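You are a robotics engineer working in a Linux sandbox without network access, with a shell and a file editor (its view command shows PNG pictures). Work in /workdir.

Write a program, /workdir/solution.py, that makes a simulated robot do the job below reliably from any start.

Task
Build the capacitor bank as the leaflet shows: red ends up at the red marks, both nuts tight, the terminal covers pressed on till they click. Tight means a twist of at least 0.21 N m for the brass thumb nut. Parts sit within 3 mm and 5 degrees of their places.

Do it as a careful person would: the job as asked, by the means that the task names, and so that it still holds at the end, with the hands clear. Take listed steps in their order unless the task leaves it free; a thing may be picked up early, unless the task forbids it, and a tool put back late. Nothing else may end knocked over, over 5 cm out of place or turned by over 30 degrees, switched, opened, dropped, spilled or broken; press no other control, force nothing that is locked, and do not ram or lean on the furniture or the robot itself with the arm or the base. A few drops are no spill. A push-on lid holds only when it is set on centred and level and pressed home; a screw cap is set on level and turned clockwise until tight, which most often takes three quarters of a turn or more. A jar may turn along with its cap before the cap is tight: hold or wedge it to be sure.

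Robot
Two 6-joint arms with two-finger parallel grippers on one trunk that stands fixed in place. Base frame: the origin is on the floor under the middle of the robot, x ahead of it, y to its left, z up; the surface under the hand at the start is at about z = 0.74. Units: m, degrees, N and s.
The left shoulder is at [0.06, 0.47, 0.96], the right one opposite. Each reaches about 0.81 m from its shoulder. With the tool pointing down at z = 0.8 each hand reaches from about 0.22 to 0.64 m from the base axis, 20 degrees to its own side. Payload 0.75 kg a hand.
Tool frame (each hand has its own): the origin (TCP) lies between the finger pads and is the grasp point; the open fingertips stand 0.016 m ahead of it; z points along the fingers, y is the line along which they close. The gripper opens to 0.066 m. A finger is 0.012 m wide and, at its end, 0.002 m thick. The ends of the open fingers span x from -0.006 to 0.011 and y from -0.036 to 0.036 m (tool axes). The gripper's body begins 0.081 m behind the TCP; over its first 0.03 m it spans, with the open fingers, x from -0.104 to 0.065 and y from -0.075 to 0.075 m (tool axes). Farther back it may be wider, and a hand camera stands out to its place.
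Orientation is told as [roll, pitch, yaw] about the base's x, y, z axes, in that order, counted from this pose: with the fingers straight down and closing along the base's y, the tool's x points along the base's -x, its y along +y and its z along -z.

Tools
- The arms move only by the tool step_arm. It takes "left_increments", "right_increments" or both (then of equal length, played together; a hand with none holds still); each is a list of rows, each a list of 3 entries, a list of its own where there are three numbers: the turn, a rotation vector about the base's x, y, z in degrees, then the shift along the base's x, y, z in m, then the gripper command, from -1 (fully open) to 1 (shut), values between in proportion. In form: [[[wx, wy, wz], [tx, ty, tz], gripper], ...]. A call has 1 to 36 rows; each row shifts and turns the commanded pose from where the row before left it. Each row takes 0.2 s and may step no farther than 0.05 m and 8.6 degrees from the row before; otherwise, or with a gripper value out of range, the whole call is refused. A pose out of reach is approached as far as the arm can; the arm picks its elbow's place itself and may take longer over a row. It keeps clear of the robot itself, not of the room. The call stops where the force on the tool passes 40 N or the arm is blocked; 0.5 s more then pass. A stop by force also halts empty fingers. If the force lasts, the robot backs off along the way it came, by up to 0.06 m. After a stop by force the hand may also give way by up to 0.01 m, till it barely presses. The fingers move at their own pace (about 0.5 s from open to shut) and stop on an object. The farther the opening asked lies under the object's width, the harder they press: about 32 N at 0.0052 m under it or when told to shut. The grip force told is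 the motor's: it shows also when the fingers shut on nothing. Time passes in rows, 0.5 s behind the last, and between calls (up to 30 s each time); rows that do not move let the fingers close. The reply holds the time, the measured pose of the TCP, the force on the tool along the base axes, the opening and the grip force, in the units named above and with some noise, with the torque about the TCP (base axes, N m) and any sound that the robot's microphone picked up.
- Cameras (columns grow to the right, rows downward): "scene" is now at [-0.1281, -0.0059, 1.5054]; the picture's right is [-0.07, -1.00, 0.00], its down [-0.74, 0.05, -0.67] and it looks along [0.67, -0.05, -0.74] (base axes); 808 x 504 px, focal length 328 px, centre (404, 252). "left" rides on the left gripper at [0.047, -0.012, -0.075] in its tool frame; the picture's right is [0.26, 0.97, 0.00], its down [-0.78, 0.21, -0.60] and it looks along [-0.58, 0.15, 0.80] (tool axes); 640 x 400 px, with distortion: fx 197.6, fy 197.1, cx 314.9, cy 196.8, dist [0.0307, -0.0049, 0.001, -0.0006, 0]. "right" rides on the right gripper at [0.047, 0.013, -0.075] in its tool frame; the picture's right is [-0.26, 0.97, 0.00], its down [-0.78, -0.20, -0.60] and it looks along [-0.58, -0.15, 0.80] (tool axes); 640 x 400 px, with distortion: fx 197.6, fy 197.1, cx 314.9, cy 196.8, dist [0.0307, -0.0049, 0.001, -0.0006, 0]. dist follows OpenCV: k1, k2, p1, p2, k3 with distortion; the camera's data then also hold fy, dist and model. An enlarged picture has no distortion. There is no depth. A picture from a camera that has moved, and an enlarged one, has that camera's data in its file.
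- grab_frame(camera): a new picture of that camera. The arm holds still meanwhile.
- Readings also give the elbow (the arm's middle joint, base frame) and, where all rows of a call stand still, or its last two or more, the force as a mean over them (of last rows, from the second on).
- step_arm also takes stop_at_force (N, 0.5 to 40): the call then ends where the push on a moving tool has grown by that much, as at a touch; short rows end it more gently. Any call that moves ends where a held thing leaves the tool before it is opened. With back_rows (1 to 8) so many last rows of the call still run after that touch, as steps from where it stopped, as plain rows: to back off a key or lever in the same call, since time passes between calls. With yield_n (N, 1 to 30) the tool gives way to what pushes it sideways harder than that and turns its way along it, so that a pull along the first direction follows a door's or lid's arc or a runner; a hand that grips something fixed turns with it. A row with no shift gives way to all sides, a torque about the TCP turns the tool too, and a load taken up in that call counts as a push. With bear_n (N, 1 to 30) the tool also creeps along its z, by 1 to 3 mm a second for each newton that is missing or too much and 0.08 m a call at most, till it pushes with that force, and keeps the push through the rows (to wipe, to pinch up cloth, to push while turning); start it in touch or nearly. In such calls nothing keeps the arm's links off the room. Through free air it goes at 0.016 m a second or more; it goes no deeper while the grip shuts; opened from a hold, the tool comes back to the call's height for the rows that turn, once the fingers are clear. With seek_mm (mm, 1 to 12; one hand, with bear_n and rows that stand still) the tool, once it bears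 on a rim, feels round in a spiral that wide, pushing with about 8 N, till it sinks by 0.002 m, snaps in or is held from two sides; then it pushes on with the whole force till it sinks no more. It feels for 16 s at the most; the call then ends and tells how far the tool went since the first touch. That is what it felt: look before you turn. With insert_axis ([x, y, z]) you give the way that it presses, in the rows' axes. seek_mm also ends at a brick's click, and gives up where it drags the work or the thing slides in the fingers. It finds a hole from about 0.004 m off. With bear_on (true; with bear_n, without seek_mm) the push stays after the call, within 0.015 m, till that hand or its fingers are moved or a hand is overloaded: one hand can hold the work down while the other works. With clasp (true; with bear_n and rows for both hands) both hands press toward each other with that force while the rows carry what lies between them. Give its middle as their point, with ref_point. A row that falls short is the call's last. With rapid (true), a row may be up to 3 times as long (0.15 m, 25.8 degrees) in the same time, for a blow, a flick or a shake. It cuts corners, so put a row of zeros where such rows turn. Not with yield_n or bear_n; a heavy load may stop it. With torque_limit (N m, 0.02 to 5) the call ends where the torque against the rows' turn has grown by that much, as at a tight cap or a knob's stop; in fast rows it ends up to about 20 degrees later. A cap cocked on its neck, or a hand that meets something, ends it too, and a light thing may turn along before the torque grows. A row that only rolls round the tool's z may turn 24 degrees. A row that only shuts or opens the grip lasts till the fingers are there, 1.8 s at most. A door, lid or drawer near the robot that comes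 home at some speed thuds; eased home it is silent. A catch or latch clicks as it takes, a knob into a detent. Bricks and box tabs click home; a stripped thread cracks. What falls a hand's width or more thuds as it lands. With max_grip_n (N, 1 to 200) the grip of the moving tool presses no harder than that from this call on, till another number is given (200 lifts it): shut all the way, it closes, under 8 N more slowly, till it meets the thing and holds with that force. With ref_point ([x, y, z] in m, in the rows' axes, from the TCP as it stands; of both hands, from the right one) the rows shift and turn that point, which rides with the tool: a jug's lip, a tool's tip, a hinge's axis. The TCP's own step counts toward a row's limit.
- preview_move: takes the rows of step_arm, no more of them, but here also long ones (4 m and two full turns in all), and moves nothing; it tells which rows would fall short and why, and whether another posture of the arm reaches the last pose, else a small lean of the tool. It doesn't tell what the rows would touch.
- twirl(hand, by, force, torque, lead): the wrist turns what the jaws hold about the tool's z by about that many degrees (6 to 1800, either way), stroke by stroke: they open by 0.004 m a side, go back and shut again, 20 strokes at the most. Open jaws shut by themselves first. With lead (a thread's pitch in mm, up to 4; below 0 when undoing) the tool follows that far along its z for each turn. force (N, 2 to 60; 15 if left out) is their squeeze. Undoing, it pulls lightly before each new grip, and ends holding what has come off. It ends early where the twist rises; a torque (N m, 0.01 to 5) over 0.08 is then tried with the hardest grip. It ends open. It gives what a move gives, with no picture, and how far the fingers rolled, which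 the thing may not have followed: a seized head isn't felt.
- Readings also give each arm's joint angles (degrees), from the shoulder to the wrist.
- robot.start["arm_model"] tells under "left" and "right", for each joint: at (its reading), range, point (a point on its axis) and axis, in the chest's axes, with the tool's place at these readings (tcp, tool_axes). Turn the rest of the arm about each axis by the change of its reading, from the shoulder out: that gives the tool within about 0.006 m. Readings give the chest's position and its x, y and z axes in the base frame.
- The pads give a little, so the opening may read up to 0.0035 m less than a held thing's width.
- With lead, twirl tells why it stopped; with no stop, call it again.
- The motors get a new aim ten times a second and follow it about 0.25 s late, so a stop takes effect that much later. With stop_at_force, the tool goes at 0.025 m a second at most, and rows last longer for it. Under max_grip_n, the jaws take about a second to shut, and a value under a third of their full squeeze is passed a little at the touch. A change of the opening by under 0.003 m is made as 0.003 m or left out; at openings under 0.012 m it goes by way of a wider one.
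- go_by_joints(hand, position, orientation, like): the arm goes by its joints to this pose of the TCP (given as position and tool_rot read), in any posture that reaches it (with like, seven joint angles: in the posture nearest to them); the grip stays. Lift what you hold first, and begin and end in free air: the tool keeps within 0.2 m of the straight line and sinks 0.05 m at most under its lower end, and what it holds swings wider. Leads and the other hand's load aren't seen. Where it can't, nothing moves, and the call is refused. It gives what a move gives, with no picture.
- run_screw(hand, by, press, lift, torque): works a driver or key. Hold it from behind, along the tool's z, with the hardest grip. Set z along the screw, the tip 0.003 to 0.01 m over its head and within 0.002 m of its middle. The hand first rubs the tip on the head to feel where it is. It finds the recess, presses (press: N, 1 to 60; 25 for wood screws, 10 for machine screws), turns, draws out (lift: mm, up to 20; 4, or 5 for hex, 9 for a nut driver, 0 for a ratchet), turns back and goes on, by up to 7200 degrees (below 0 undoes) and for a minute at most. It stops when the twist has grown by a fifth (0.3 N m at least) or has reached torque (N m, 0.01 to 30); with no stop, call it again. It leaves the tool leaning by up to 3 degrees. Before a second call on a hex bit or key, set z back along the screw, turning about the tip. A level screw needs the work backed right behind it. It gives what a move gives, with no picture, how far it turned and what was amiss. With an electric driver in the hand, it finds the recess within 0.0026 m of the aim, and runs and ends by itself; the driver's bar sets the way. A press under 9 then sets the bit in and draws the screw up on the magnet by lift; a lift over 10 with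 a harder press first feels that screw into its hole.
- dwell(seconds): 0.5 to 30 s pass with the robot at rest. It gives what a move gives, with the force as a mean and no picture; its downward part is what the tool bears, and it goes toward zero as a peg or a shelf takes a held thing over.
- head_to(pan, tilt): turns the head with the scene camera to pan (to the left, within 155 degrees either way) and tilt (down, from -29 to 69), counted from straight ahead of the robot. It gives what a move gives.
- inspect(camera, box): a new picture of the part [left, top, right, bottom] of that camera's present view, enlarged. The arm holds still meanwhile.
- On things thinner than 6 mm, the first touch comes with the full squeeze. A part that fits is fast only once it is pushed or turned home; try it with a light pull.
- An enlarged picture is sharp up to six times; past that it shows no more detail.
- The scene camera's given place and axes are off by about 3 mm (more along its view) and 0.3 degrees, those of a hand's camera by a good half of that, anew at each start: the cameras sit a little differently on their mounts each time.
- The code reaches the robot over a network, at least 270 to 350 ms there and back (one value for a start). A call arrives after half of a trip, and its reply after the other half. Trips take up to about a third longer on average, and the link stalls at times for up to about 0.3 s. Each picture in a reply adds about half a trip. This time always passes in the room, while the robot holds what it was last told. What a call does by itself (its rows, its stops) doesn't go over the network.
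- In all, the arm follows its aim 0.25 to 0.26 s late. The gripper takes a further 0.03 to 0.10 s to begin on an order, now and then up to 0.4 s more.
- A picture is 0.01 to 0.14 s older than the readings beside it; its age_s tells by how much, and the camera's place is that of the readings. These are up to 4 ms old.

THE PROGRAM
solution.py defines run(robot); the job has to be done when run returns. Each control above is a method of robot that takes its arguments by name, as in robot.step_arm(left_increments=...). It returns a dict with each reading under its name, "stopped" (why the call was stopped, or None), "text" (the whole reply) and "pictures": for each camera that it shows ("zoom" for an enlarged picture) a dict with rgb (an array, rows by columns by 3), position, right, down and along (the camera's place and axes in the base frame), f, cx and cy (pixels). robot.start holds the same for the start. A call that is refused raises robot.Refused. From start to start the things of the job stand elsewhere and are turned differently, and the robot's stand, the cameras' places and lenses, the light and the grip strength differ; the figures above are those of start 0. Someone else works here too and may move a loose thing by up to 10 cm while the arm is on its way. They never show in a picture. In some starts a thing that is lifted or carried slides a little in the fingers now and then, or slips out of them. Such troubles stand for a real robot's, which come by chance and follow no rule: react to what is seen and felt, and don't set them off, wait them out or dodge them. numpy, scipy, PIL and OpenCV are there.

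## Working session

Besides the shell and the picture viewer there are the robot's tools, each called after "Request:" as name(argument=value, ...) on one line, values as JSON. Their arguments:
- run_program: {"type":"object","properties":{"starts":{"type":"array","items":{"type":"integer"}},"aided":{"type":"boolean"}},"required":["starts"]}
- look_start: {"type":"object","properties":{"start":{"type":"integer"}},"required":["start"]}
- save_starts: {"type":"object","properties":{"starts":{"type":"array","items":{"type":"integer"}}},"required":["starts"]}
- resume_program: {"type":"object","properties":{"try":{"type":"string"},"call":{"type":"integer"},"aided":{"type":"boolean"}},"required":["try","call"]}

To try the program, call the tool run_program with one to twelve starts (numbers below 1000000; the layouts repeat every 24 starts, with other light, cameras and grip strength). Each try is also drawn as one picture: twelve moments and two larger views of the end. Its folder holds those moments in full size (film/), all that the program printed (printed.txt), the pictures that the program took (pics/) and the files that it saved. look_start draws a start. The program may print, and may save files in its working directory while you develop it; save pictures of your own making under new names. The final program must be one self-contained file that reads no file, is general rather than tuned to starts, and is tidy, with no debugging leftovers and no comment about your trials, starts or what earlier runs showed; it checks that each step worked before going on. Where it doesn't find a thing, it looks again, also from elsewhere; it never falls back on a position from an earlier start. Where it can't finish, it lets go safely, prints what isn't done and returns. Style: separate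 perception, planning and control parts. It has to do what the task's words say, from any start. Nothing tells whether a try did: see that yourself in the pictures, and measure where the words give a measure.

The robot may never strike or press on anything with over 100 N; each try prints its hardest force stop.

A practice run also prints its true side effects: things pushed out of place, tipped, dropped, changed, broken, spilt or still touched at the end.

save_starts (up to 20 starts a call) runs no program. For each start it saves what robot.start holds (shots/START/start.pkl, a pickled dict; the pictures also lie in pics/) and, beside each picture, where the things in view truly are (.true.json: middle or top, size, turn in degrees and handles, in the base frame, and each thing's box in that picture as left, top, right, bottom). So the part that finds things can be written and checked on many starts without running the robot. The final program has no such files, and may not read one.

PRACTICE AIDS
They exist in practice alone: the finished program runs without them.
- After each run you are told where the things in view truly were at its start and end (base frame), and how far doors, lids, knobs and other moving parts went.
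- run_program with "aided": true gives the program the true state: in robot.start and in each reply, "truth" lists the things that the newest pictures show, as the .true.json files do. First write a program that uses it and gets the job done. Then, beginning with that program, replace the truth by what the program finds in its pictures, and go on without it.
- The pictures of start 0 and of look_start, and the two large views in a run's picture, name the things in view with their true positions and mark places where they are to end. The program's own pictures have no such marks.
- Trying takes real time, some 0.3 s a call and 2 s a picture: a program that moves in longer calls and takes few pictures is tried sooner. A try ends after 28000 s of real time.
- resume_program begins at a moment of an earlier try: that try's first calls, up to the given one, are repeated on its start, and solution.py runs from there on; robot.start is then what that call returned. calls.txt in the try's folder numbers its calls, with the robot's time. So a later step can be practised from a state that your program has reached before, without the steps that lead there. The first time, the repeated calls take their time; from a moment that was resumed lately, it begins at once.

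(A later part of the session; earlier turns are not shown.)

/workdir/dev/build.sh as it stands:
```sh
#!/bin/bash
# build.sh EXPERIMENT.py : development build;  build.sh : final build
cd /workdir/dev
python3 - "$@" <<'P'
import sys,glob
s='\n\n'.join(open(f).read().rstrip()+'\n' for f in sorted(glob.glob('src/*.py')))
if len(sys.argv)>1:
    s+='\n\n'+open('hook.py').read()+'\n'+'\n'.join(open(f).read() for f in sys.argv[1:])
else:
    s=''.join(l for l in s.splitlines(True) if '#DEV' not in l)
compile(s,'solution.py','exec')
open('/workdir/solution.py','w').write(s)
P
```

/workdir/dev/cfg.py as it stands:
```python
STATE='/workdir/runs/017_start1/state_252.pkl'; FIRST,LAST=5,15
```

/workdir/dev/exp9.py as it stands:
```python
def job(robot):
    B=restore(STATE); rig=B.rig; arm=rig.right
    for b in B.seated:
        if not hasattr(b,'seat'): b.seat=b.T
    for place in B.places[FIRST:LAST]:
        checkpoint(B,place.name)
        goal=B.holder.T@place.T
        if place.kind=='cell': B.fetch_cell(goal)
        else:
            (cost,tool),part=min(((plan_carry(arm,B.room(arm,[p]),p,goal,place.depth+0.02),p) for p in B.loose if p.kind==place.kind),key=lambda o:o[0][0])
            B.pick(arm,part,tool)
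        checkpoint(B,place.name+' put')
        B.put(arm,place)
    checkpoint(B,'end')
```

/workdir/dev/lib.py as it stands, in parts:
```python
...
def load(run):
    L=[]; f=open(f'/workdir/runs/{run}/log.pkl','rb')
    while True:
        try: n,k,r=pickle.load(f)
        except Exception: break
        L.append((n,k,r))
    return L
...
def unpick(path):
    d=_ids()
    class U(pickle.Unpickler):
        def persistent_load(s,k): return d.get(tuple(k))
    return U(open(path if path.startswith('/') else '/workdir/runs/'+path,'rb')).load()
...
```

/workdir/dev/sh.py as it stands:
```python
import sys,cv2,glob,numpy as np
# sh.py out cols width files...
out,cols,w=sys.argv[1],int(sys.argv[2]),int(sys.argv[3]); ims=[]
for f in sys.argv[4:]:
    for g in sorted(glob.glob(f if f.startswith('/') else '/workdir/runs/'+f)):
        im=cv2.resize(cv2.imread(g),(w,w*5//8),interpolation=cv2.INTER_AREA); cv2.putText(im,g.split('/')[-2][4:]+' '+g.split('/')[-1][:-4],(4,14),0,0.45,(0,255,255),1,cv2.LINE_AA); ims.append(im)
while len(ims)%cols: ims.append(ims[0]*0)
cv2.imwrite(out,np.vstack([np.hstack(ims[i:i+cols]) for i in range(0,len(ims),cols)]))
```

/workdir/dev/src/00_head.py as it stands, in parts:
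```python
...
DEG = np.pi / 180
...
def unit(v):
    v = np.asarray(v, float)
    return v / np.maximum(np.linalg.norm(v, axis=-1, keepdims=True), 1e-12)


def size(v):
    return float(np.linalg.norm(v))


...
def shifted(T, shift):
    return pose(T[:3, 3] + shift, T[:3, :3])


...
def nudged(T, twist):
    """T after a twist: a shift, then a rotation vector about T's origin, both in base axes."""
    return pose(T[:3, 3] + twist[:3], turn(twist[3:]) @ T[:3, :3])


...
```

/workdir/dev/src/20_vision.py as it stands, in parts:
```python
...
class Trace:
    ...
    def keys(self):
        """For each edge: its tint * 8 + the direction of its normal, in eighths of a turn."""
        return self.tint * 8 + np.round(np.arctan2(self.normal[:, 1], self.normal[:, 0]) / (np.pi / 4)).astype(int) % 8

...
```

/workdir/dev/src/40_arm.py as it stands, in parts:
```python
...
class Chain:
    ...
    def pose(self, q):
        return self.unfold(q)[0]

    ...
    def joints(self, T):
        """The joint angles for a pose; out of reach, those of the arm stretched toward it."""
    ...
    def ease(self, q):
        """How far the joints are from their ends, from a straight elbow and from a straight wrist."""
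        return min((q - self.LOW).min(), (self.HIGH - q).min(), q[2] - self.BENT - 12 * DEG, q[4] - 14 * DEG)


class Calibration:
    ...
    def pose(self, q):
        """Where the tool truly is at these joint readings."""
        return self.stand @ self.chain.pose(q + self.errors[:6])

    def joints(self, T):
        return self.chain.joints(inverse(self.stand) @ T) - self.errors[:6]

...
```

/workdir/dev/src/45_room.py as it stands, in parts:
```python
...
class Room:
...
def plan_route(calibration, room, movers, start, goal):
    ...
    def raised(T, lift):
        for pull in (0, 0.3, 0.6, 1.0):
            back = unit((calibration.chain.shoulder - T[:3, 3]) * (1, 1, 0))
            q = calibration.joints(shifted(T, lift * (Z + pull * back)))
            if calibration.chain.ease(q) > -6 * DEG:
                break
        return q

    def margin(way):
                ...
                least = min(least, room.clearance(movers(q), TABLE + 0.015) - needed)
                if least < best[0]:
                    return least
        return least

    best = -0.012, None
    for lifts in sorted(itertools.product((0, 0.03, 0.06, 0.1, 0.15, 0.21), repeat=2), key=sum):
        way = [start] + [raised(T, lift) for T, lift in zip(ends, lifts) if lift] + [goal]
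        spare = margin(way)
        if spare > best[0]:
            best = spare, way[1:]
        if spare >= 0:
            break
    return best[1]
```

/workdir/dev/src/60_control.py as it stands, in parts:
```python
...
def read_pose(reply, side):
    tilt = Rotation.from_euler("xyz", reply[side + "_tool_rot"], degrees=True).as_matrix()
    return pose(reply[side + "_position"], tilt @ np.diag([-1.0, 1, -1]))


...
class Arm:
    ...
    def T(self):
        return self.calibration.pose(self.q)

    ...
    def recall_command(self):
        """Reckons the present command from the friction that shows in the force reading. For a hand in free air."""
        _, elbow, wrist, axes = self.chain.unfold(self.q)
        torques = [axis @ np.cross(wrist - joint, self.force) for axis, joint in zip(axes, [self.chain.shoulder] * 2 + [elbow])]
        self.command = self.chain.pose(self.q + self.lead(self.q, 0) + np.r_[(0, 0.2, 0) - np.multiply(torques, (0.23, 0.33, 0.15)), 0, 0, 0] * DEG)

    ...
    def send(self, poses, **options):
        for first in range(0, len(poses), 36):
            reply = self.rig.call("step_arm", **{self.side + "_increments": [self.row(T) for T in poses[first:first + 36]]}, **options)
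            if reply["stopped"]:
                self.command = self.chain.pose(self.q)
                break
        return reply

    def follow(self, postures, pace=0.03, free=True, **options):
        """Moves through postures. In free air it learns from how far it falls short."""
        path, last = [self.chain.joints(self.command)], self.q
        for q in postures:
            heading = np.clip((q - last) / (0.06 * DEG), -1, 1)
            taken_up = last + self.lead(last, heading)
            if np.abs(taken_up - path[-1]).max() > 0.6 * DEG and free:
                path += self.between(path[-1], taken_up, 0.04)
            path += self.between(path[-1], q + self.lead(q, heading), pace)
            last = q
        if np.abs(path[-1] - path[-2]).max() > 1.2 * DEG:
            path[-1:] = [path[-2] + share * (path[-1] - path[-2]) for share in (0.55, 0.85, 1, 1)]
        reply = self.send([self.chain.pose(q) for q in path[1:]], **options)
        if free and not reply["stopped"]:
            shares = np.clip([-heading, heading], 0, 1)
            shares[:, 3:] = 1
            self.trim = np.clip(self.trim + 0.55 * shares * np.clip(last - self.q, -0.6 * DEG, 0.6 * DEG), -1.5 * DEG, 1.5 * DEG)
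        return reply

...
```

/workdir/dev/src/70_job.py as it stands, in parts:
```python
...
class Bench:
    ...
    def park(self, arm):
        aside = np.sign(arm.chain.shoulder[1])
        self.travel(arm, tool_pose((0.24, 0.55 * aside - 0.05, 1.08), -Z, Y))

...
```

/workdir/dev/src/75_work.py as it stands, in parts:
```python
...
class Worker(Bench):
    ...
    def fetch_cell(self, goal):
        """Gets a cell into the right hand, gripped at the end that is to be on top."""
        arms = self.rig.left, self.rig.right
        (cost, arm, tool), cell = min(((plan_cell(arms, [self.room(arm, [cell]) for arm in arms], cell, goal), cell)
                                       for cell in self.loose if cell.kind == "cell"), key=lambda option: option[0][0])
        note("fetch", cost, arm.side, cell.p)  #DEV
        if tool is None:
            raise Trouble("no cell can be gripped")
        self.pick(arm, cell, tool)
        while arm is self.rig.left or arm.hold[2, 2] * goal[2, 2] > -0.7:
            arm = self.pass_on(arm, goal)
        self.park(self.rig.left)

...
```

View /tmp/a.jpg

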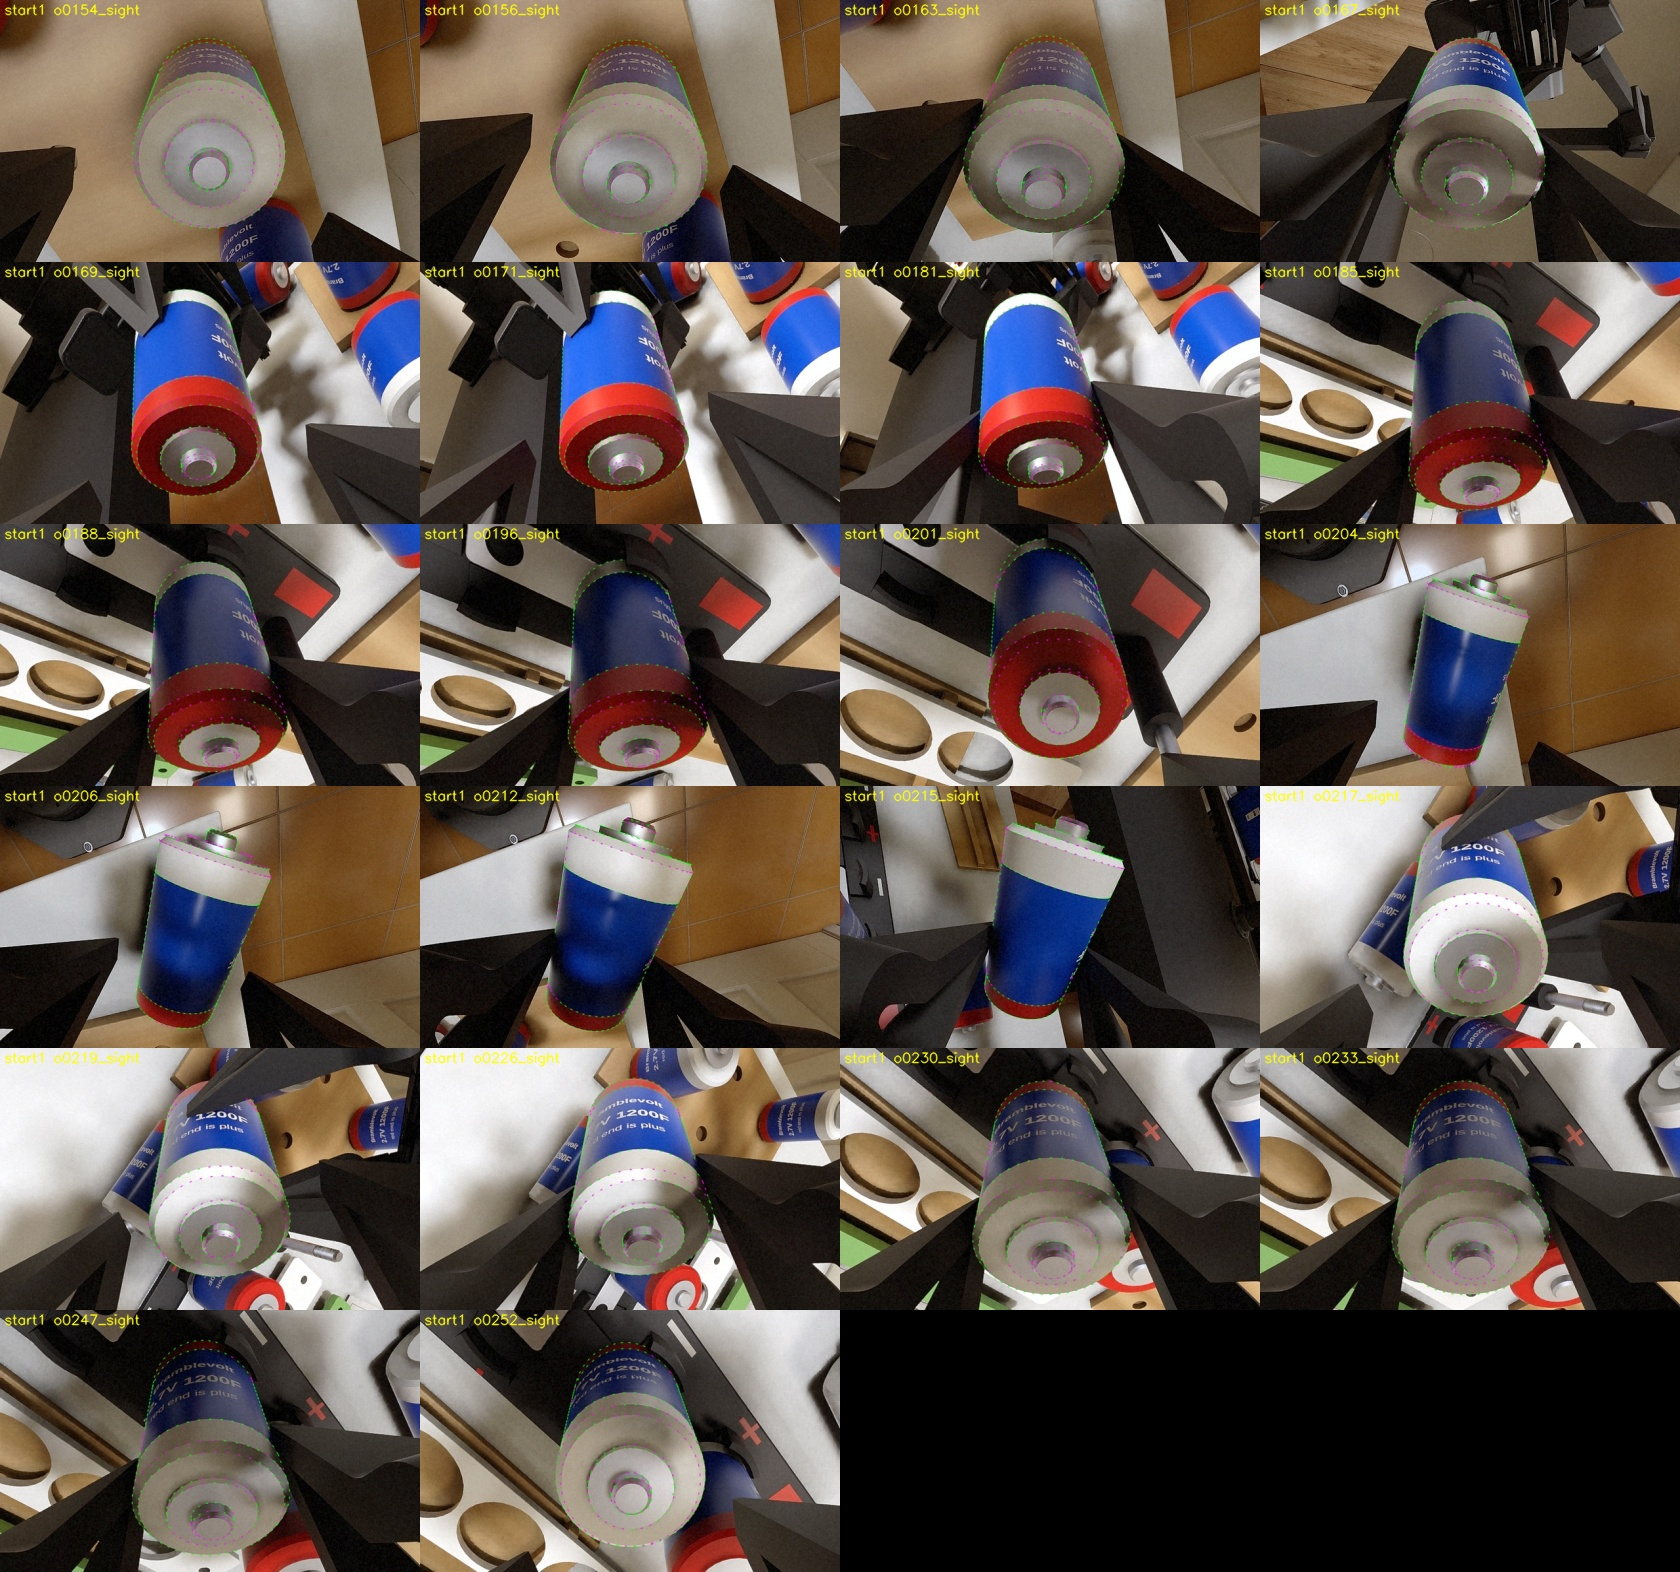

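```bash
cd /workdir/dev; cat > /tmp/t.py <<'P'
exec(open('/workdir/dev/lib.py').read())
L=load('018_start1'); n,k,r=L[301-252]; print(r['text'][:1500]); print({a:b for a,b in r.items() if a not in('text','pictures')}.keys())
N,B=unpick('018_start1/state_300.pkl'); arm=B.rig.left; C=arm.command
print(B.rig.robot, L[0][2]['arm_model']['left'] if 'arm_model' in L[0][2] else pickle.load(open('/workdir/shots/1/start.pkl','rb'))['arm_model']['left'])
for i,(w,t,g) in enumerate(k['left_increments']):
    C=nudged(C,np.r_[t,np.array(w)*DEG])
    if i<14 or i>33: print(i+1,arm.chain.joints(C)/DEG,C[:3,3])
print(arm.chain.joints(read_pose(r,'left'))/DEG)
P
python3 /tmp/t.py
```

```text
t: 577.5
left_position: [0.0529, 0.3586, 1.2061]
left_tool_rot: [0.8, 3.0, 0.0]
left_force: [1.5, 4.0, -14.2]
left_ft_torque: [-0.44, -0.01, 0.01]
left_grip_width: 0.06
left_finger_force: 0.1
left_joint angles: [88.2, -37.0, 0.0, 92.5, 3.7, 125.4, 90.3]
left_elbow: [0.056, 0.6029, 1.2361]
left hand out of reach, approached as far as the arm can: row 10 (row 10: joint 5 at its end (1 is at the shoulder); short by 0.01 m and 0.0 degrees)
right_position: [0.4743, -0.1039, 0.8799]
right_tool_rot: [-1.4, -4.1, 62.3]
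right_force: [3.1, 3.0, -5.6]
right_ft_torque: [0.14, -0.23, 0.02]
right_grip_width: 0.0536
right_finger_force: 0.0
right_joint angles: [41.4, 42.0, 0.0, 60.3, 0.1, 73.5, -20.9]
right_elbow: [0.2441, -0.3079, 1.1429]
left joints allow a turn about the tool's z of: [260.0, -80.0]
chest position: [-0.0001, 0.0001, 0.9599]
chest axes: [[1.0, 0.0, 0.0], [0.0, 1.0, 0.0], [0.0, 0.0, 1.0]]
head pan, tilt: [0.0, 51.9]
dict_keys(['stopped', 't', 'left_position', 'left_tool_rot', 'left_force', 'left_ft_torque', 'left_grip_width', 'left_finger_force', 'left_joint angles', 'left_elbow', 'left hand out of reach, approached as far as the arm can', 'right_position', 'right_tool_rot', 'right_force', 'right_ft_torque', 'right_grip_width', 'right_finger_force', 'right_joint angles', 'right_elbow', "left joints allow a turn about the tool's z of", 'chest position', 'chest axes', 'head pan, tilt'])
None {'at': [62.17, 28.07, 0.0, 54.22, 0.04, 98.57, 62.12], 'range': [[-175.0, 175.0], [-104.0, 70.0], [0.0, 0.0], [2.0, 178.0], [-175.0, 175.0], [-105.0, 126.0], [-175.0, 175.0]], 'point': [[0.06, 0.47, -0.0481], [0.06, 0.47, 0.0], [0.06, 0.47, 0.0], [0.1504, 0.2987, 0.2367], [0.243, 0.1234, 0.2636], [0.2892, 0.0358, 0.277], [0.2884, 0.0372, 0.1723]], 'axis': [[0.0, 0.0, -1.0], [0.8843, 0.4669, 0.0], [0.0, 0.0, 0.0], [0.8843, 0.4669, 0.0], [-0.4626, 0.8763, -0.1343], [0.8844, 0.4668, -0.0007], [0.0076, -0.0127, 0.9999]], 'slides': [False, False, False, False, False, False, False], 'tcp': [0.2878, 0.0384, 0.0773], 'tool_axes': [[-1.0, 0.0001, 0.0068], [0.0002, 0.9999, 0.0127], [-0.0068, 0.0127, -0.9999]]}
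1 [ 11.06 -35.54 116.29  -3.47  99.21   9.18] [0.23 0.49 1.09]
2 [ -0.39 -35.65 113.33  -3.5  102.34  -2.28] [0.23 0.46 1.1 ]
3 [-11.82 -35.75 110.36  -3.52 105.49 -13.73] [0.22 0.43 1.12]
4 [-23.26 -35.85 107.4   -3.55 108.63 -25.18] [0.2  0.4  1.13]
5 [-34.72 -35.94 104.42  -3.57 111.77 -36.65] [0.18 0.38 1.15]
6 [-46.12 -36.05 101.47  -3.6  114.92 -48.07] [0.15 0.36 1.16]
7 [-57.58 -36.16  98.5   -3.62 118.06 -59.54] [0.12 0.35 1.18]
8 [-69.01 -36.27  95.56  -3.64 121.19 -70.99] [0.1  0.35 1.19]
9 [-80.46 -36.36  92.57  -3.67 124.35 -82.45] [0.07 0.35 1.2 ]
10 [-91.9  -36.46  89.62  -3.7  127.47 -93.9 ] [0.05 0.36 1.22]
11 [-103.36  -36.56   86.64   -3.71  130.62 -105.37] [0.03 0.38 1.23]
12 [-114.78  -36.67   83.7    -3.74  133.75 -116.81] [0.02 0.4  1.24]
13 [-126.22  -36.78   80.73   -3.76  136.89 -128.27] [0.01 0.42 1.25]
14 [-137.65  -36.88   77.76   -3.78  140.04 -139.7 ] [0.01 0.44 1.26]
35 [-105.21    1.79   77.06   -5.45   96.11  -55.47] [-0.06  0.11  1.12]
36 [-101.5     3.96   77.51   -5.53   93.16  -48.88] [-0.04  0.09  1.1 ]
[-88.27 -36.96  92.4   -3.65 125.39 -90.34]
```

```bash
cd /workdir/dev; python3 - <<'P'
p='src/45_room.py'; s=open(p).read()
s=s.replace('''        for pull in (0, 0.3, 0.6, 1.0):
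            back = unit((calibration.chain.shoulder - T[:3, 3]) * (1, 1, 0))
            q = calibration.joints(shifted(T, lift * (Z + pull * back)))
            if calibration.chain.ease(q) > -6 * DEG:
                break
        return q
''','''        back = (calibration.chain.shoulder - T[:3, 3]) * (1, 1, 0)
        for pull in (0, 0.3, 0.6, 1.0):
            q = calibration.joints(shifted(T, lift * Z + unit(back) * min(lift * pull, max(size(back) - 0.25, 0))))
            if calibration.chain.ease(q) > -6 * DEG and q[4] < calibration.chain.HIGH[4] and q[2] > calibration.chain.BENT + 4 * DEG:
                return q
''')
s=s.replace('''        spare = margin(way)
''','''        spare = -1 if any(q is None for q in way) else margin(way)
''')
open(p,'w').write(s)
p='src/60_control.py'; s=open(p).read()
s=s.replace('''            if reply["stopped"]:
                self.command = self.chain.pose(self.q)
                break
''','''            if f"{self.side} hand out of reach" in reply["text"]:
                reply = dict(reply, stopped="out of reach")
            if reply["stopped"]:
                self.command = self.chain.pose(self.q)
                break
''')
s=s.replace('''        if free and not reply["stopped"]:
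''','''        if free and np.abs(last - self.q).max() > 2.5 * DEG:
            self.recall_command()
        elif free and not reply["stopped"]:
''')
open(p,'w').write(s)
p='src/75_work.py'; s=open(p).read()
s=s.replace('''        arms = self.rig.left, self.rig.right
''','''        arms = self.rig.left, self.rig.right
        self.park(self.rig.right)
''')
open(p,'w').write(s)
P
echo "STATE='/workdir/runs/018_start1/state_300.pkl'; FIRST,LAST=6,15" > cfg.py; ./build.sh cfg.py exp9.py
```

```text
(no output)
```

Request:
resume_program(try="018_start1", call=300)

```text
start 1: the program ran to its end; ended at 1259 s after 420 calls; force stops 0; side effects: none; picture: runs/019_start1/film.png
truly, at the start (base frame, m): capacitor cell middle [0.312, 0.274, 0.763], turned 149.0 degrees; capacitor cell middle [0.471, 0.228, 0.792], turned 74.0 degrees; capacitor cell middle [0.384, 0.044, 0.763], turned 109.0 degrees; capacitor cell middle [0.395, 0.152, 0.792], turned 102.0 degrees; capacitor cell middle [0.678, 0.145, 0.763], turned -29.0 degrees; capacitor cell middle [0.547, 0.228, 0.792], turned 130.0 degrees; link bar middle [0.329, -0.117, 0.756], turned 5.0 degrees; link bar middle [0.333, -0.168, 0.756], turned 2.0 degrees; link bar middle [0.337, -0.22, 0.756], turned 4.0 degrees; link bar middle [0.341, -0.272, 0.756], turned 6.0 degrees; link bar middle [0.344, -0.324, 0.756], turned 3.0 degrees; cell spacer middle [0.565, -0.13, 0.759], turned -93.0 degrees; clamp bar middle [0.642, -0.134, 0.761], turned -93.0 degrees; red terminal middle [0.665, -0.42, 0.756], turned -38.0 degrees; white terminal middle [0.575, -0.433, 0.756], turned 63.0 degrees; red terminal cover middle [0.505, -0.394, 0.751], turned 80.0 degrees
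truly, at the end (base frame, m): capacitor cell middle [0.47, -0.052, 0.799], turned 150.0 degrees; capacitor cell middle [0.47, 0.001, 0.799], turned -124.0 degrees; capacitor cell middle [0.47, -0.156, 0.799], turned 150.0 degrees; capacitor cell middle [0.471, -0.104, 0.799], turned 28.0 degrees; capacitor cell middle [0.471, -0.259, 0.799], turned 149.0 degrees; capacitor cell middle [0.471, -0.207, 0.799], turned -172.0 degrees; link bar middle [0.47, -0.025, 0.756], turned 90.0 degrees; link bar middle [0.471, -0.13, 0.756], turned 90.0 degrees; cell spacer middle [0.471, -0.129, 0.821], turned -90.0 degrees; clamp bar middle [0.47, -0.129, 0.849], turned -90.0 degrees; red terminal middle [0.47, 0.0, 0.855], turned -5.0 degrees; white terminal middle [0.471, -0.26, 0.855], turned 88.0 degrees; red terminal cover middle [0.505, -0.394, 0.751], turned 80.0 degrees; brass thumb nut middle [0.427, -0.432, 0.746], turned -71.0 degrees; black terminal cover middle [0.439, -0.492, 0.751], turned -120.0 degrees; brass thumb nut middle [0.366, -0.464, 0.746], turned 57.0 degrees
```

```bash
cd /workdir/dev; ./nt 019_start1 | grep -E "=====|seated|held|passed|grasp|!|Trouble|released" | sed 's/ trim.*//'; ./nt 019_start1 "===== spacer t" | sed '/===== top link 1 t/q' | cut -c1-120
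```

```text
[300] ===== cell 4 t=0 real=0
[311] grasp cell 44.900000000000006 [0.9 -0.5 0.1] [0.5 -2.1 -0.8 -0.4 -0.2 -0.1]
[324] grasp cell 45.199999999999996 [-7.9 -5.6 6.7] [1 1 -0.7 0 -0.1 -0.1]
[325] passed [-2 -0.2 -2.2 0.2 -0.4 -0.7] [-2.2 -1.1 -0.5 -0.1 -0.2 -0.5] [-7.8 9.5 0.3] [-6.3 -4.1 4.1]
[328] ===== cell 4 put t=626 real=46
[349] held at [-0.3 0.1 -0.2 0.2 -0.2 -0.1]
[351] released 53.1 [-0.5 -0.5 -0.5 0 -0.1 -0.1]
[354] seated at [-0.4 -0.2 -0.4 0.1 -0.1 -0.5]
[354] ===== cell 5 t=666 real=107
[367] grasp cell 45.199999999999996 [3.5 -1.3 -0.8] [0.3 0.9 0.3 0 0.4 -0.3]
[381] grasp cell 44.699999999999996 [0.2 -2.7 0.2] [0.5 0.7 -0.3 0.1 -0.1 -0.2]
[382] passed [-9.2 0.6 -4.5 -0.2 -0.2 -0.9] [-4.1 0.6 -6 -0.1 0.1 -0.5] [-1.1 2.4 2.1] [-0.8 -2.2 -0.1]
[385] ===== cell 5 put t=737 real=165
[402] held at [0.2 0.5 -0.5 -0.2 -0.3 0.2]
[404] released 52.8 [1 0.7 -0.2 -0.2 -0.8 0.2]
[407] seated at [0.9 0.5 -0.6 -0.1 0.1 -0.1]
[407] ===== cell 6 t=770 real=215
[417] grasp cell 45.199999999999996 [-23.9 11.3 5] [0.5 1.1 -0.3 0.3 0.1 0.3]
[431] grasp cell 45.199999999999996 [-7.8 -8.1 5.7] [0.2 0.5 -0.5 -0.1 -0.2 0.1]
[432] passed [-3 1.8 -6.1 0.4 -0.2 0] [0 1.1 -6.1 0.3 0.1 0.3] [3.1 -1.3 0.9] [-5.7 -5.7 4.8]
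[445] grasp cell 45.199999999999996 [-13.8 9.6 3.2] [-0.4 -0.8 -0.8 0 0.2 -0.1]
[446] passed [1.7 2.6 -3.6 0.4 0.2 -0.1] [0.7 3.8 0.9 0.6 0 0.1] [-11.2 -12.2 0.9] [-11.6 8.1 2.7]
[462] grasp cell 45.199999999999996 [2.2 2 -0.4] [0.4 0.2 -1.2 -0.1 -0.4 0.3]
[463] passed [-0.3 0.9 -5.5 0.8 -0.3 0.4] [0.2 1.8 -5.2 0.9 0 0.5] [-8.8 6.3 2.2] [-0.5 -1.1 0]
[466] ===== cell 6 put t=893 real=324
[483] held at [0.8 0.6 -0.9 0.1 -0.2 -0.3]
[485] released 53.1 [0.8 0.7 -0.4 0.3 -0.2 -0.7]
[488] seated at [0.9 0.7 -0.6 0.1 0.1 -0.9]
[488] ===== spacer t=927 real=371
[497] grasp spacer 57.4 [19.8 11.1 8] [-0.2 -0.1 -0.6 0.2 -0.1 -0.1]
[499] ===== spacer put t=943 real=392
[534] held at [-0.3 0.2 -0.2 0.3 -0.2 -0.1]
[536] released 64.4 [0.1 0.9 0.3 0.1 0 -0.1]
[539] seated at [-0.1 0.4 -0.5 0.2 -0.3 0]
[539] ===== top link 1 t=996 real=495
[548] grasp link 22.9 [-3.9 -2.9 5.1] [1.3 0.4 0 -0.1 -0.1 0.2]
[550] ===== top link 1 put t=1016 real=510
[567] held at [-0.4 -0.3 0.9 -0.7 0.1 -0.1]
[569] released 31.0 [-0.1 0 1.6 -0.1 0.6 -0.1]
[572] seated at [-0.2 0.3 0.2 -0.8 -0.2 -0.1]
[572] ===== top link 2 t=1047 real=550
[581] grasp link 22.9 [-1.9 -0.4 7.4] [1.5 0.6 0.5 0.2 -0.1 0.1]
[583] ===== top link 2 put t=1066 real=563
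[597] held at [0.4 0.4 1 -1 -0.5 0.2]
[599] released 31.0 [1.5 1.1 -0.5 2.2 -0.6 0.3]
[602] seated at [0.9 0.2 0.5 -0.9 -1.4 1.3]
[602] ===== red terminal t=1092 real=618
[612] grasp red terminal 16.5 [-9.2 -0.6 -0.4] [0.3 0.9 0.1 0 0 0.2]
[614] ===== red terminal put t=1110 real=631
[629] held at [-0.7 -0.7 0.6 0.2 -0.9 -0.2]
[631] released 25.5 [-2 -1.6 -1.1 -0.1 -0.3 -0.1]
[634] seated at [-1.2 -0.7 1.4 0.5 -0.7 -0.1]
[634] ===== white terminal t=1138 real=681
[643] grasp white terminal 16.5 [-16.6 -1.3 4.2] [0.3 0.5 -0.7 0.2 -0.2 0.1]
[645] ===== white terminal put t=1155 real=694
[658] held at [0.5 0.3 0.4 0.3 -0.1 0.2]
[660] released 25.5 [1.1 0.8 0.3 0.6 -0.4 0.2]
[663] seated at [1.1 0.7 0.9 0.2 -0.4 0.4]
[663] ===== clamp bar t=1179 real=742
[674] grasp bar 34.8 [5.6 2.1 5.5] [-0.4 -0.2 0.2 0 0.1 -0.2]
[676] ===== clamp bar put t=1199 real=756
[715] held at [0 1.3 19 0.1 -0.5 0.1]
[717] released 41.5 [1.1 2.3 19.9 0.9 -0.7 0.4]
[720] seated at [0.8 1.7 19.1 0.3 -0.4 0.2]
[720] ===== end t=1258 real=957
[488] ===== spacer t=927 real=371
[489] travel right 3 [-0.3 -0.5 2.9 -0.1 0 -0.4] q [31.5 61.34 36.12 6.57 78.19 -58.19]
[490] bearings right 0.78 135 [-0.5 -0.3 0 0 0 0.2]
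[491] sight spacer 0.96 296 [0.6 -0.4 -0.7 -0.1 0.4 -0.3]
[492] down 0.018 [-1.1 -0.1 -1.1 -0.5 0.4 0]
[493] sight spacer 0.97 288 [0.3 0.4 -0.3 0.1 0.2 0.1]
[494] down 0.007 [1.7 1.6 5.1 0.5 -0.5 0]
[495] down 0.002 [1.3 1.1 2.6 0.4 -0.5 -0.1]
[496] down 0 [-0.2 0.1 -0.6 0.2 0 -0.1]
[497] grasp spacer 57.4 [19.8 11.1 8] [-0.2 -0.1 -0.6 0.2 -0.1 -0.1]
[499] sight spacer 0.81 269 [0.1 -0.4 0.2 -0.1 0.1 0]
[499] ===== spacer put t=943 real=392
[500] travel right 3 [-1.9 -2.5 -3.8 -0.8 0.8 -0.3] q [36.75 35.64 67.56 6.62 73.41 -56.6]
[501] bearings right 0.74 249 [0.4 0.4 -0.2 0 0 0]
[502] sight spacer 0.85 271 [0 0 -0.1 0.1 0.1 0]
[503] bring 0.012 [-0.5 -0.8 0.3 -1.7 -0.8 -1.5]
[504] bearings right 0.67 255 [-0.2 0 0.2 -0.1 -0.1 0]
[505] sight spacer 0.86 270 [0 0.4 -0.2 0 -0.2 0]
[506] bring 0.005 [0 -0.5 -1.8 0 -0.6 -3.9]
[507] line 0.056 [-0.4 -0.7 1.2 -0.5 -0.7 -1.5] [-0.4 0.2 0]
[508] lower 0 [0 0] [-0.2 -0.1 53.4 -0.1 0 0] [10 8 2.4]
[509] lower 0 [0.1 0.1] [-0.2 -0.2 50.4 0 -0.2 -0.2] [4.6 3.8 5.2]
[510] lower 0 [0.2 0.1] [1.2 0.8 48.3 0.2 -0.5 -0.2] [2.4 2 3.3]
[511] lower 0 [-0.5 -0.3] [1.3 0.8 47.3 0.2 -0.5 0] [0.6 0.3 3.8]
[512] lower 0 [-1.2 -0.7] [-0.6 -0.6 42.8 0 -0.3 -0.1] [15.7 10.9 1.1]
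[513] lower 0 [-0.7 -0.3] [0.3 -0.2 39.3 0.1 -0.4 -0.2] [-14.5 -10.4 -0.4]
[514] lower 0 [-0.8 -0.1] [-0.3 -0.2 37 -0.1 -0.2 -0.1] [-8.8 -7.3 1.2]
[515] lower 0 [-0.5 0] [-0.1 0.2 34.4 -0.1 -0.2 -0.1] [-8 -5.4 2]
[516] lower 0 [-0.4 -0.1] [-0.6 -0.1 30.3 0.1 -0.4 -0.1] [17.1 11.6 -1.4]
[517] lower 0 [0 0] [0.8 0.9 28.2 0.3 -0.6 -0.1] [-14.2 -11.2 1.1]
[518] lower 0 [-0.5 -0.5] [0.5 0.5 25.8 0.1 -0.4 -0.1] [3.6 3.1 3]
[519] lower 0 [-0.7 -0.7] [-0.3 -0.5 22.6 0 -0.1 -0.1] [5.8 5.6 4.5]
[520] lower 0 [-0.4 -0.3] [1 0.3 19.8 0.1 -0.2 -0.2] [2.6 1.3 3.2]
[521] lower 0 [-1 -0.5] [0.8 0.3 19.4 0.1 -0.2 -0.2] [8.1 6 1.1]
[522] lower 1 [-1.3 -0.6] [0.3 0.2 19.1 0.1 -0.2 -0.2] [8.8 6.3 -0.2]
[523] lower 2 [-1.3 -0.6] [0 -0.4 18.3 0 -0.1 -0.2] [8.7 6 0.3]
[524] lower 2 [-1.1 -0.3] [-0.1 -0.2 15.6 0.2 -0.3 -0.1] [-4.4 -3.6 2.9]
[525] lower 2 [-0.9 -0.2] [-0.5 0.2 13 0.2 -0.1 -0.1] [-14.4 -13.1 2]
[526] lower 2 [-0.5 -0.3] [-0.2 0 10.9 0.1 0 -0.1] [-5.9 -6.8 2.9]
[527] lower 2 [-0.3 -0.2] [-0.2 0 8.5 0 0.1 -0.2] [-8.7 -7.1 2.6]
[528] lower 2 [-0.1 -0.1] [0.2 0.4 5.9 0 0.1 -0.2] [-6 -5.6 2.3]
[529] lower 2 [-0.2 -0.4] [-0.2 0.1 3.8 0 -0.1 -0.2] [6.3 4.3 3.4]
[530] lower 2 [-0.1 -0.3] [-0.3 0.1 1.9 0 0 -0.1] [-4.4 -4.2 3.8]
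[531] lower 2 [0.1 -0.4] [-0.3 -0.2 -0.6 -0.1 0.1 -0.1] [-13.6 -9.8 3.6]
[532] lower 2 [0.3 -0.2] [0.1 0.2 -0.4 0 0 -0.1] [-10.7 -10 5.5]
[533] bearings right 0.60 309 [-0.2 -0.3 0.4 -0.1 0 0.2]
[534] sight spacer 0.84 127 [0 -0.1 0.1 0.3 -0.1 0]
[534] held at [-0.3 0.2 -0.2 0.3 -0.2 -0.1]
[536] released 64.4 [0.1 0.9 0.3 0.1 0 -0.1]
[538] bearings right 0.40 422 [0.2 -0.2 0.7 0 -1.1 0.2]
[539] sight spacer 0.75 160 [-0.2 -0.4 -0.3 -0.2 -0.1 0]
[539] seated at [-0.1 0.4 -0.5 0.2 -0.3 0] trim [-0.17 0.14 -0.46 0.27 0.32 -0.07 0.04 -0.08 -0.16 0.27 0.32 -0.07]
[539] ===== top link 1 t=996 real=495
```

View /workdir/runs/019_start1/film.png

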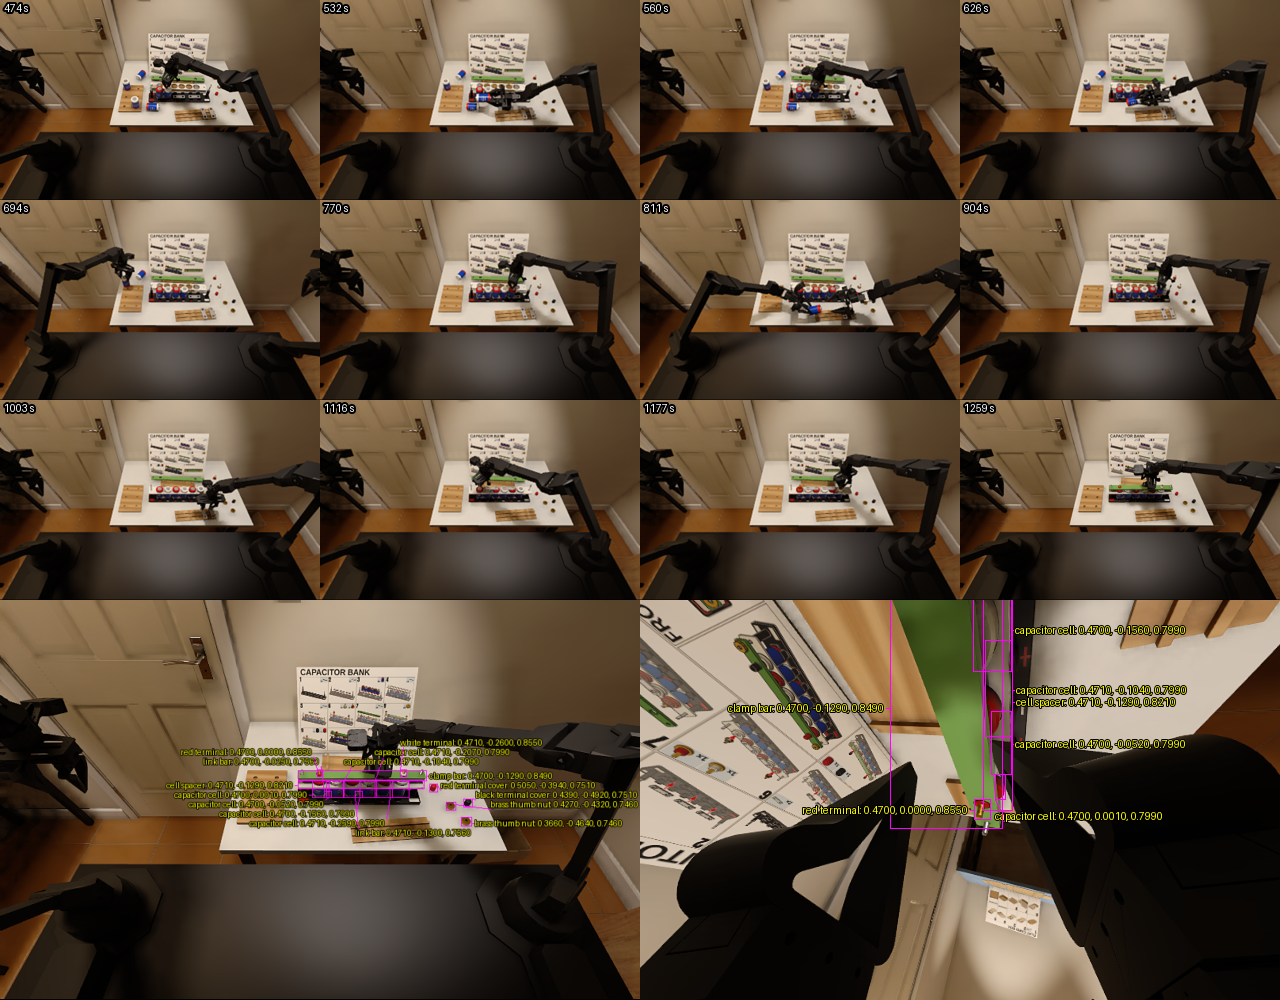

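```bash
cd /workdir/dev; ./nt 019_start1 "===== clamp bar t" | cut -c1-120 | sed -n '1,40p;52,70p'; python3 sh.py /tmp/a.jpg 3 560 '019_start1/o066[5-9]*' '019_start1/o067*' '019_start1/o068*' '019_start1/o07*'
```

```text
[663] ===== clamp bar t=1179 real=742
[664] travel right 2 [-0.3 -1.1 1 -0.1 -0.1 -0.1] q [28.78 54.97 53.09 7.52 46.38 -67.87]
[665] bearings right 0.38 12 [-0.1 -0.3 -0.3 0 0 0.1]
[666] sight bar 0.73 189 [-0.5 2.2 -0.1 0.3 0.2 0]
[667] down 0.018 [0.1 1 -1.1 -0.3 -0.4 0.1]
[668] sight bar 0.73 178 [0.1 0.4 -0.1 0.1 0.1 0.1]
[669] down 0.007 [-0.3 1 -0.5 0.1 -0.3 0.1]
[670] down 0.002 [-0.2 0.3 -0.1 0.2 -0.3 0.1]
[671] down 0 [1.1 0.1 1 0.1 -0.3 -0.4]
[672] again [-0.2 0.6 1.1 0 -0.1 0.2]
[673] again [-0.6 -0.1 0.3 0.1 0.3 -0.5]
[674] grasp bar 34.8 [5.6 2.1 5.5] [-0.4 -0.2 0.2 0 0.1 -0.2]
[676] sight bar 0.70 138 [0.1 0.5 0 0.5 0.1 -0.2]
[676] ===== clamp bar put t=1199 real=756
[677] travel right 2 [-4.6 -4.5 -7.6 -1.2 1.7 -0.2] q [38.16 22.12 93.6 4.29 40.77 -59.94]
[678] bearings right 0.68 133 [0.9 0.1 0 -0.2 0.3 -0.1]
[679] sight bar 0.78 144 [-0.1 -0.1 0 0 -0.2 0]
[680] bring 0.012 [-3.5 -3.4 -2.3 -3.7 -3.5 -7.3]
[681] bearings right 0.68 130 [0.3 0 0.1 -0.1 0.1 0]
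[682] sight bar 0.76 143 [0 0.1 0 0 0 0]
[683] bring 0.005 [-1.5 -0.9 -1.7 -0.7 -0.9 -3.5]
[684] line 0.03 [-0.7 0 0.2 -0.5 0 -0.7] [-0.1 0.4 0]
[685] lower 0 [0 0] [0.1 -0.3 26.9 0 -0.2 0] [0.3 -0.6 4.6]
[686] lower 0 [-0.1 0.2] [0.6 0.6 26.3 0.2 -0.4 0] [-6.2 -3.9 2.6]
[687] lower 0 [-0.4 -0.2] [0.7 1 25.9 0.3 -0.3 0.1] [-2.6 -3.7 4.3]
[688] lower 1 [-0.8 -0.8] [0.3 1.4 23.7 0.5 -0.5 0] [7.5 5.8 3.6]
[689] lower 1 [-0.9 -1.5] [0.2 1.5 23.6 0.4 -0.4 0.1] [-11.2 -6.5 -2.3]
[690] lower 2 [-0.9 -2.2] [0.2 1.4 23.3 0.4 -0.4 0.1] [11.3 11.9 -0.3]
[691] lower 3 [-0.9 -2.8] [0.3 1.4 23.3 0.6 -0.5 0] [13.7 14 1]
[692] lower 4 [-1 -3] [0.2 1.4 23.3 0.6 -0.5 0] [12.8 13.1 0.4]
[693] lower 5 [-1.2 -3] [0.1 1.3 23 0.6 -0.5 0.1] [11.9 12.5 -0.5]
[694] lower 6 [-0.9 -3] [0.1 1.3 23.1 0.6 -0.5 0.1] [9.2 9.3 -1.8]
[695] lower 7 [-0.9 -3] [0 1.2 23 0.6 -0.5 0.1] [11.7 12.8 -0.4]
[696] lower 8 [-1.1 -3] [0.1 1.3 23.1 0.6 -0.6 0.1] [-2.6 2.6 3]
[697] lower 9 [-0.5 -3] [0.2 1.2 22.8 0.7 -0.6 0.1] [10.3 10.7 -0.7]
[698] lower 10 [-1.1 -3] [0.1 1.2 22.8 0.7 -0.6 0.1] [13.3 15.1 -0.1]
[699] lower 11 [-0.7 -3] [0.2 1.3 22.9 0.7 -0.6 0.1] [-4.6 -2.8 1.4]
[700] lower 12 [-0.5 -2.7] [0.1 1.2 22.6 0.7 -0.6 0.1] [16.6 16.2 0.3]
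[701] lower 13 [-1.1 -3] [0.2 1.2 22.7 0.7 -0.7 0.2] [-5.3 -0.3 1.1]
[702] lower 14 [-0.4 -3] [0.2 1.3 22.6 0.7 -0.7 0.2] [-3.9 -0.4 1.8]
[714] bearings right 0.69 160 [0.1 1.6 -0.2 -0.4 -0.4 0.2]
[715] sight bar 0.79 140 [0.2 -0.3 -0.2 -0.4 0.2 -0.1]
[715] held at [0 1.3 19 0.1 -0.5 0.1]
[717] released 41.5 [1.1 2.3 19.9 0.9 -0.7 0.4]
[719] bearings right 0.32 381 [1.4 -0.6 1.5 -0.1 0.7 0.1]
[720] sight bar 0.35 173 [-3.1 -0.1 -0.9 -2.2 -11.4 -0.6]
[720] seated at [0.8 1.7 19.1 0.3 -0.4 0.2] trim [-0.21 -0.33 -0.71 0.65 0.04 -0.68 -0.1 -0.25 -0.05 0.65 0.04 -0.68]
[720] ===== end t=1258 real=957
```

View /tmp/a.jpg

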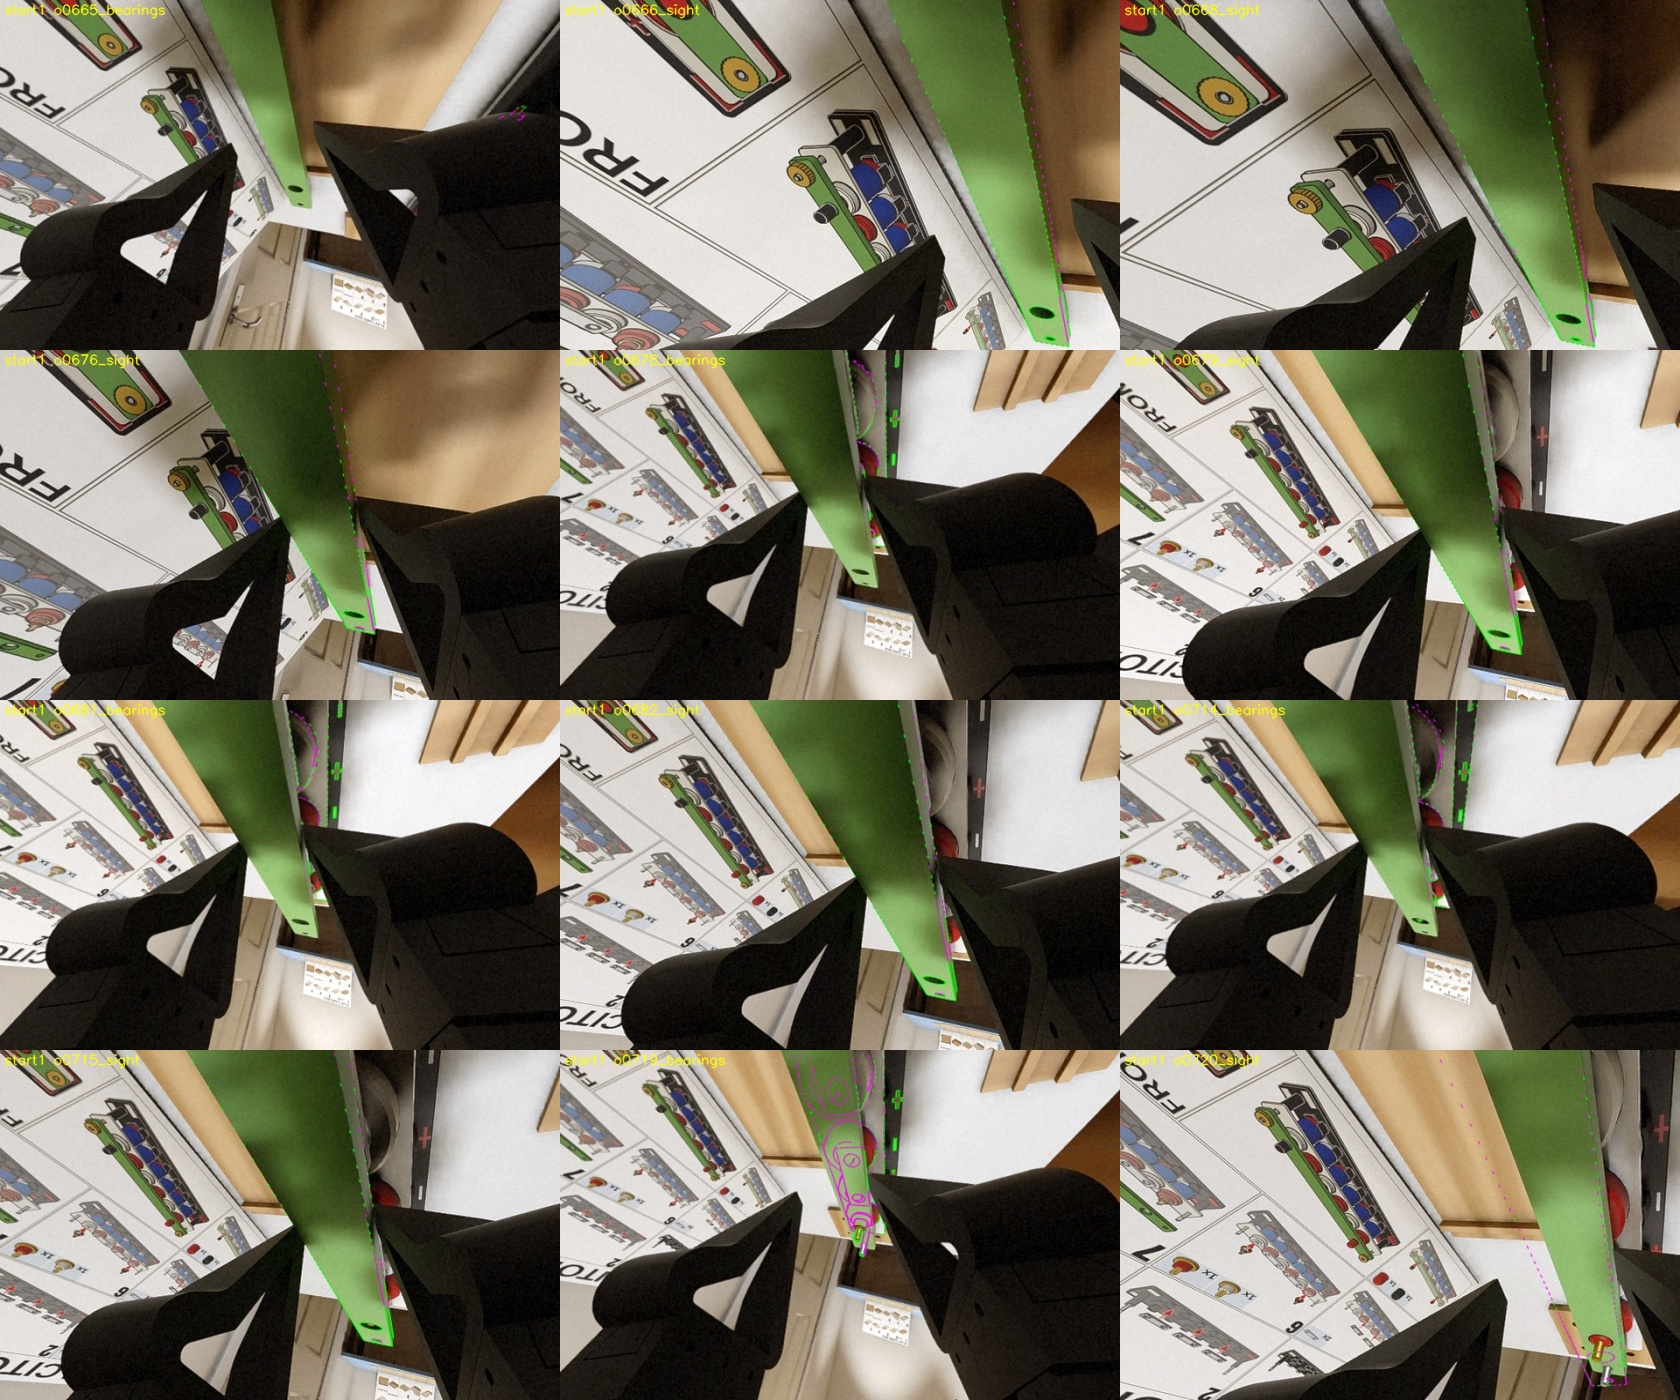

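```bash
cd /workdir/dev; for r in 014_start1 014_start4; do ./nt $r | grep -E "line|lower|held" | cut -c1-75; done | paste - - | column -t -s$'\t' | cut -c1-170; ./nt 019_start1 "===== top link 1 put" | sed '/===== clamp bar t/q' | grep -E "lower|=====.*put|sight|bearings" | cut -c1-75 | paste - - | column -t -s$'\t'
```

```text
bash: column: command not found
bash: column: command not found
```

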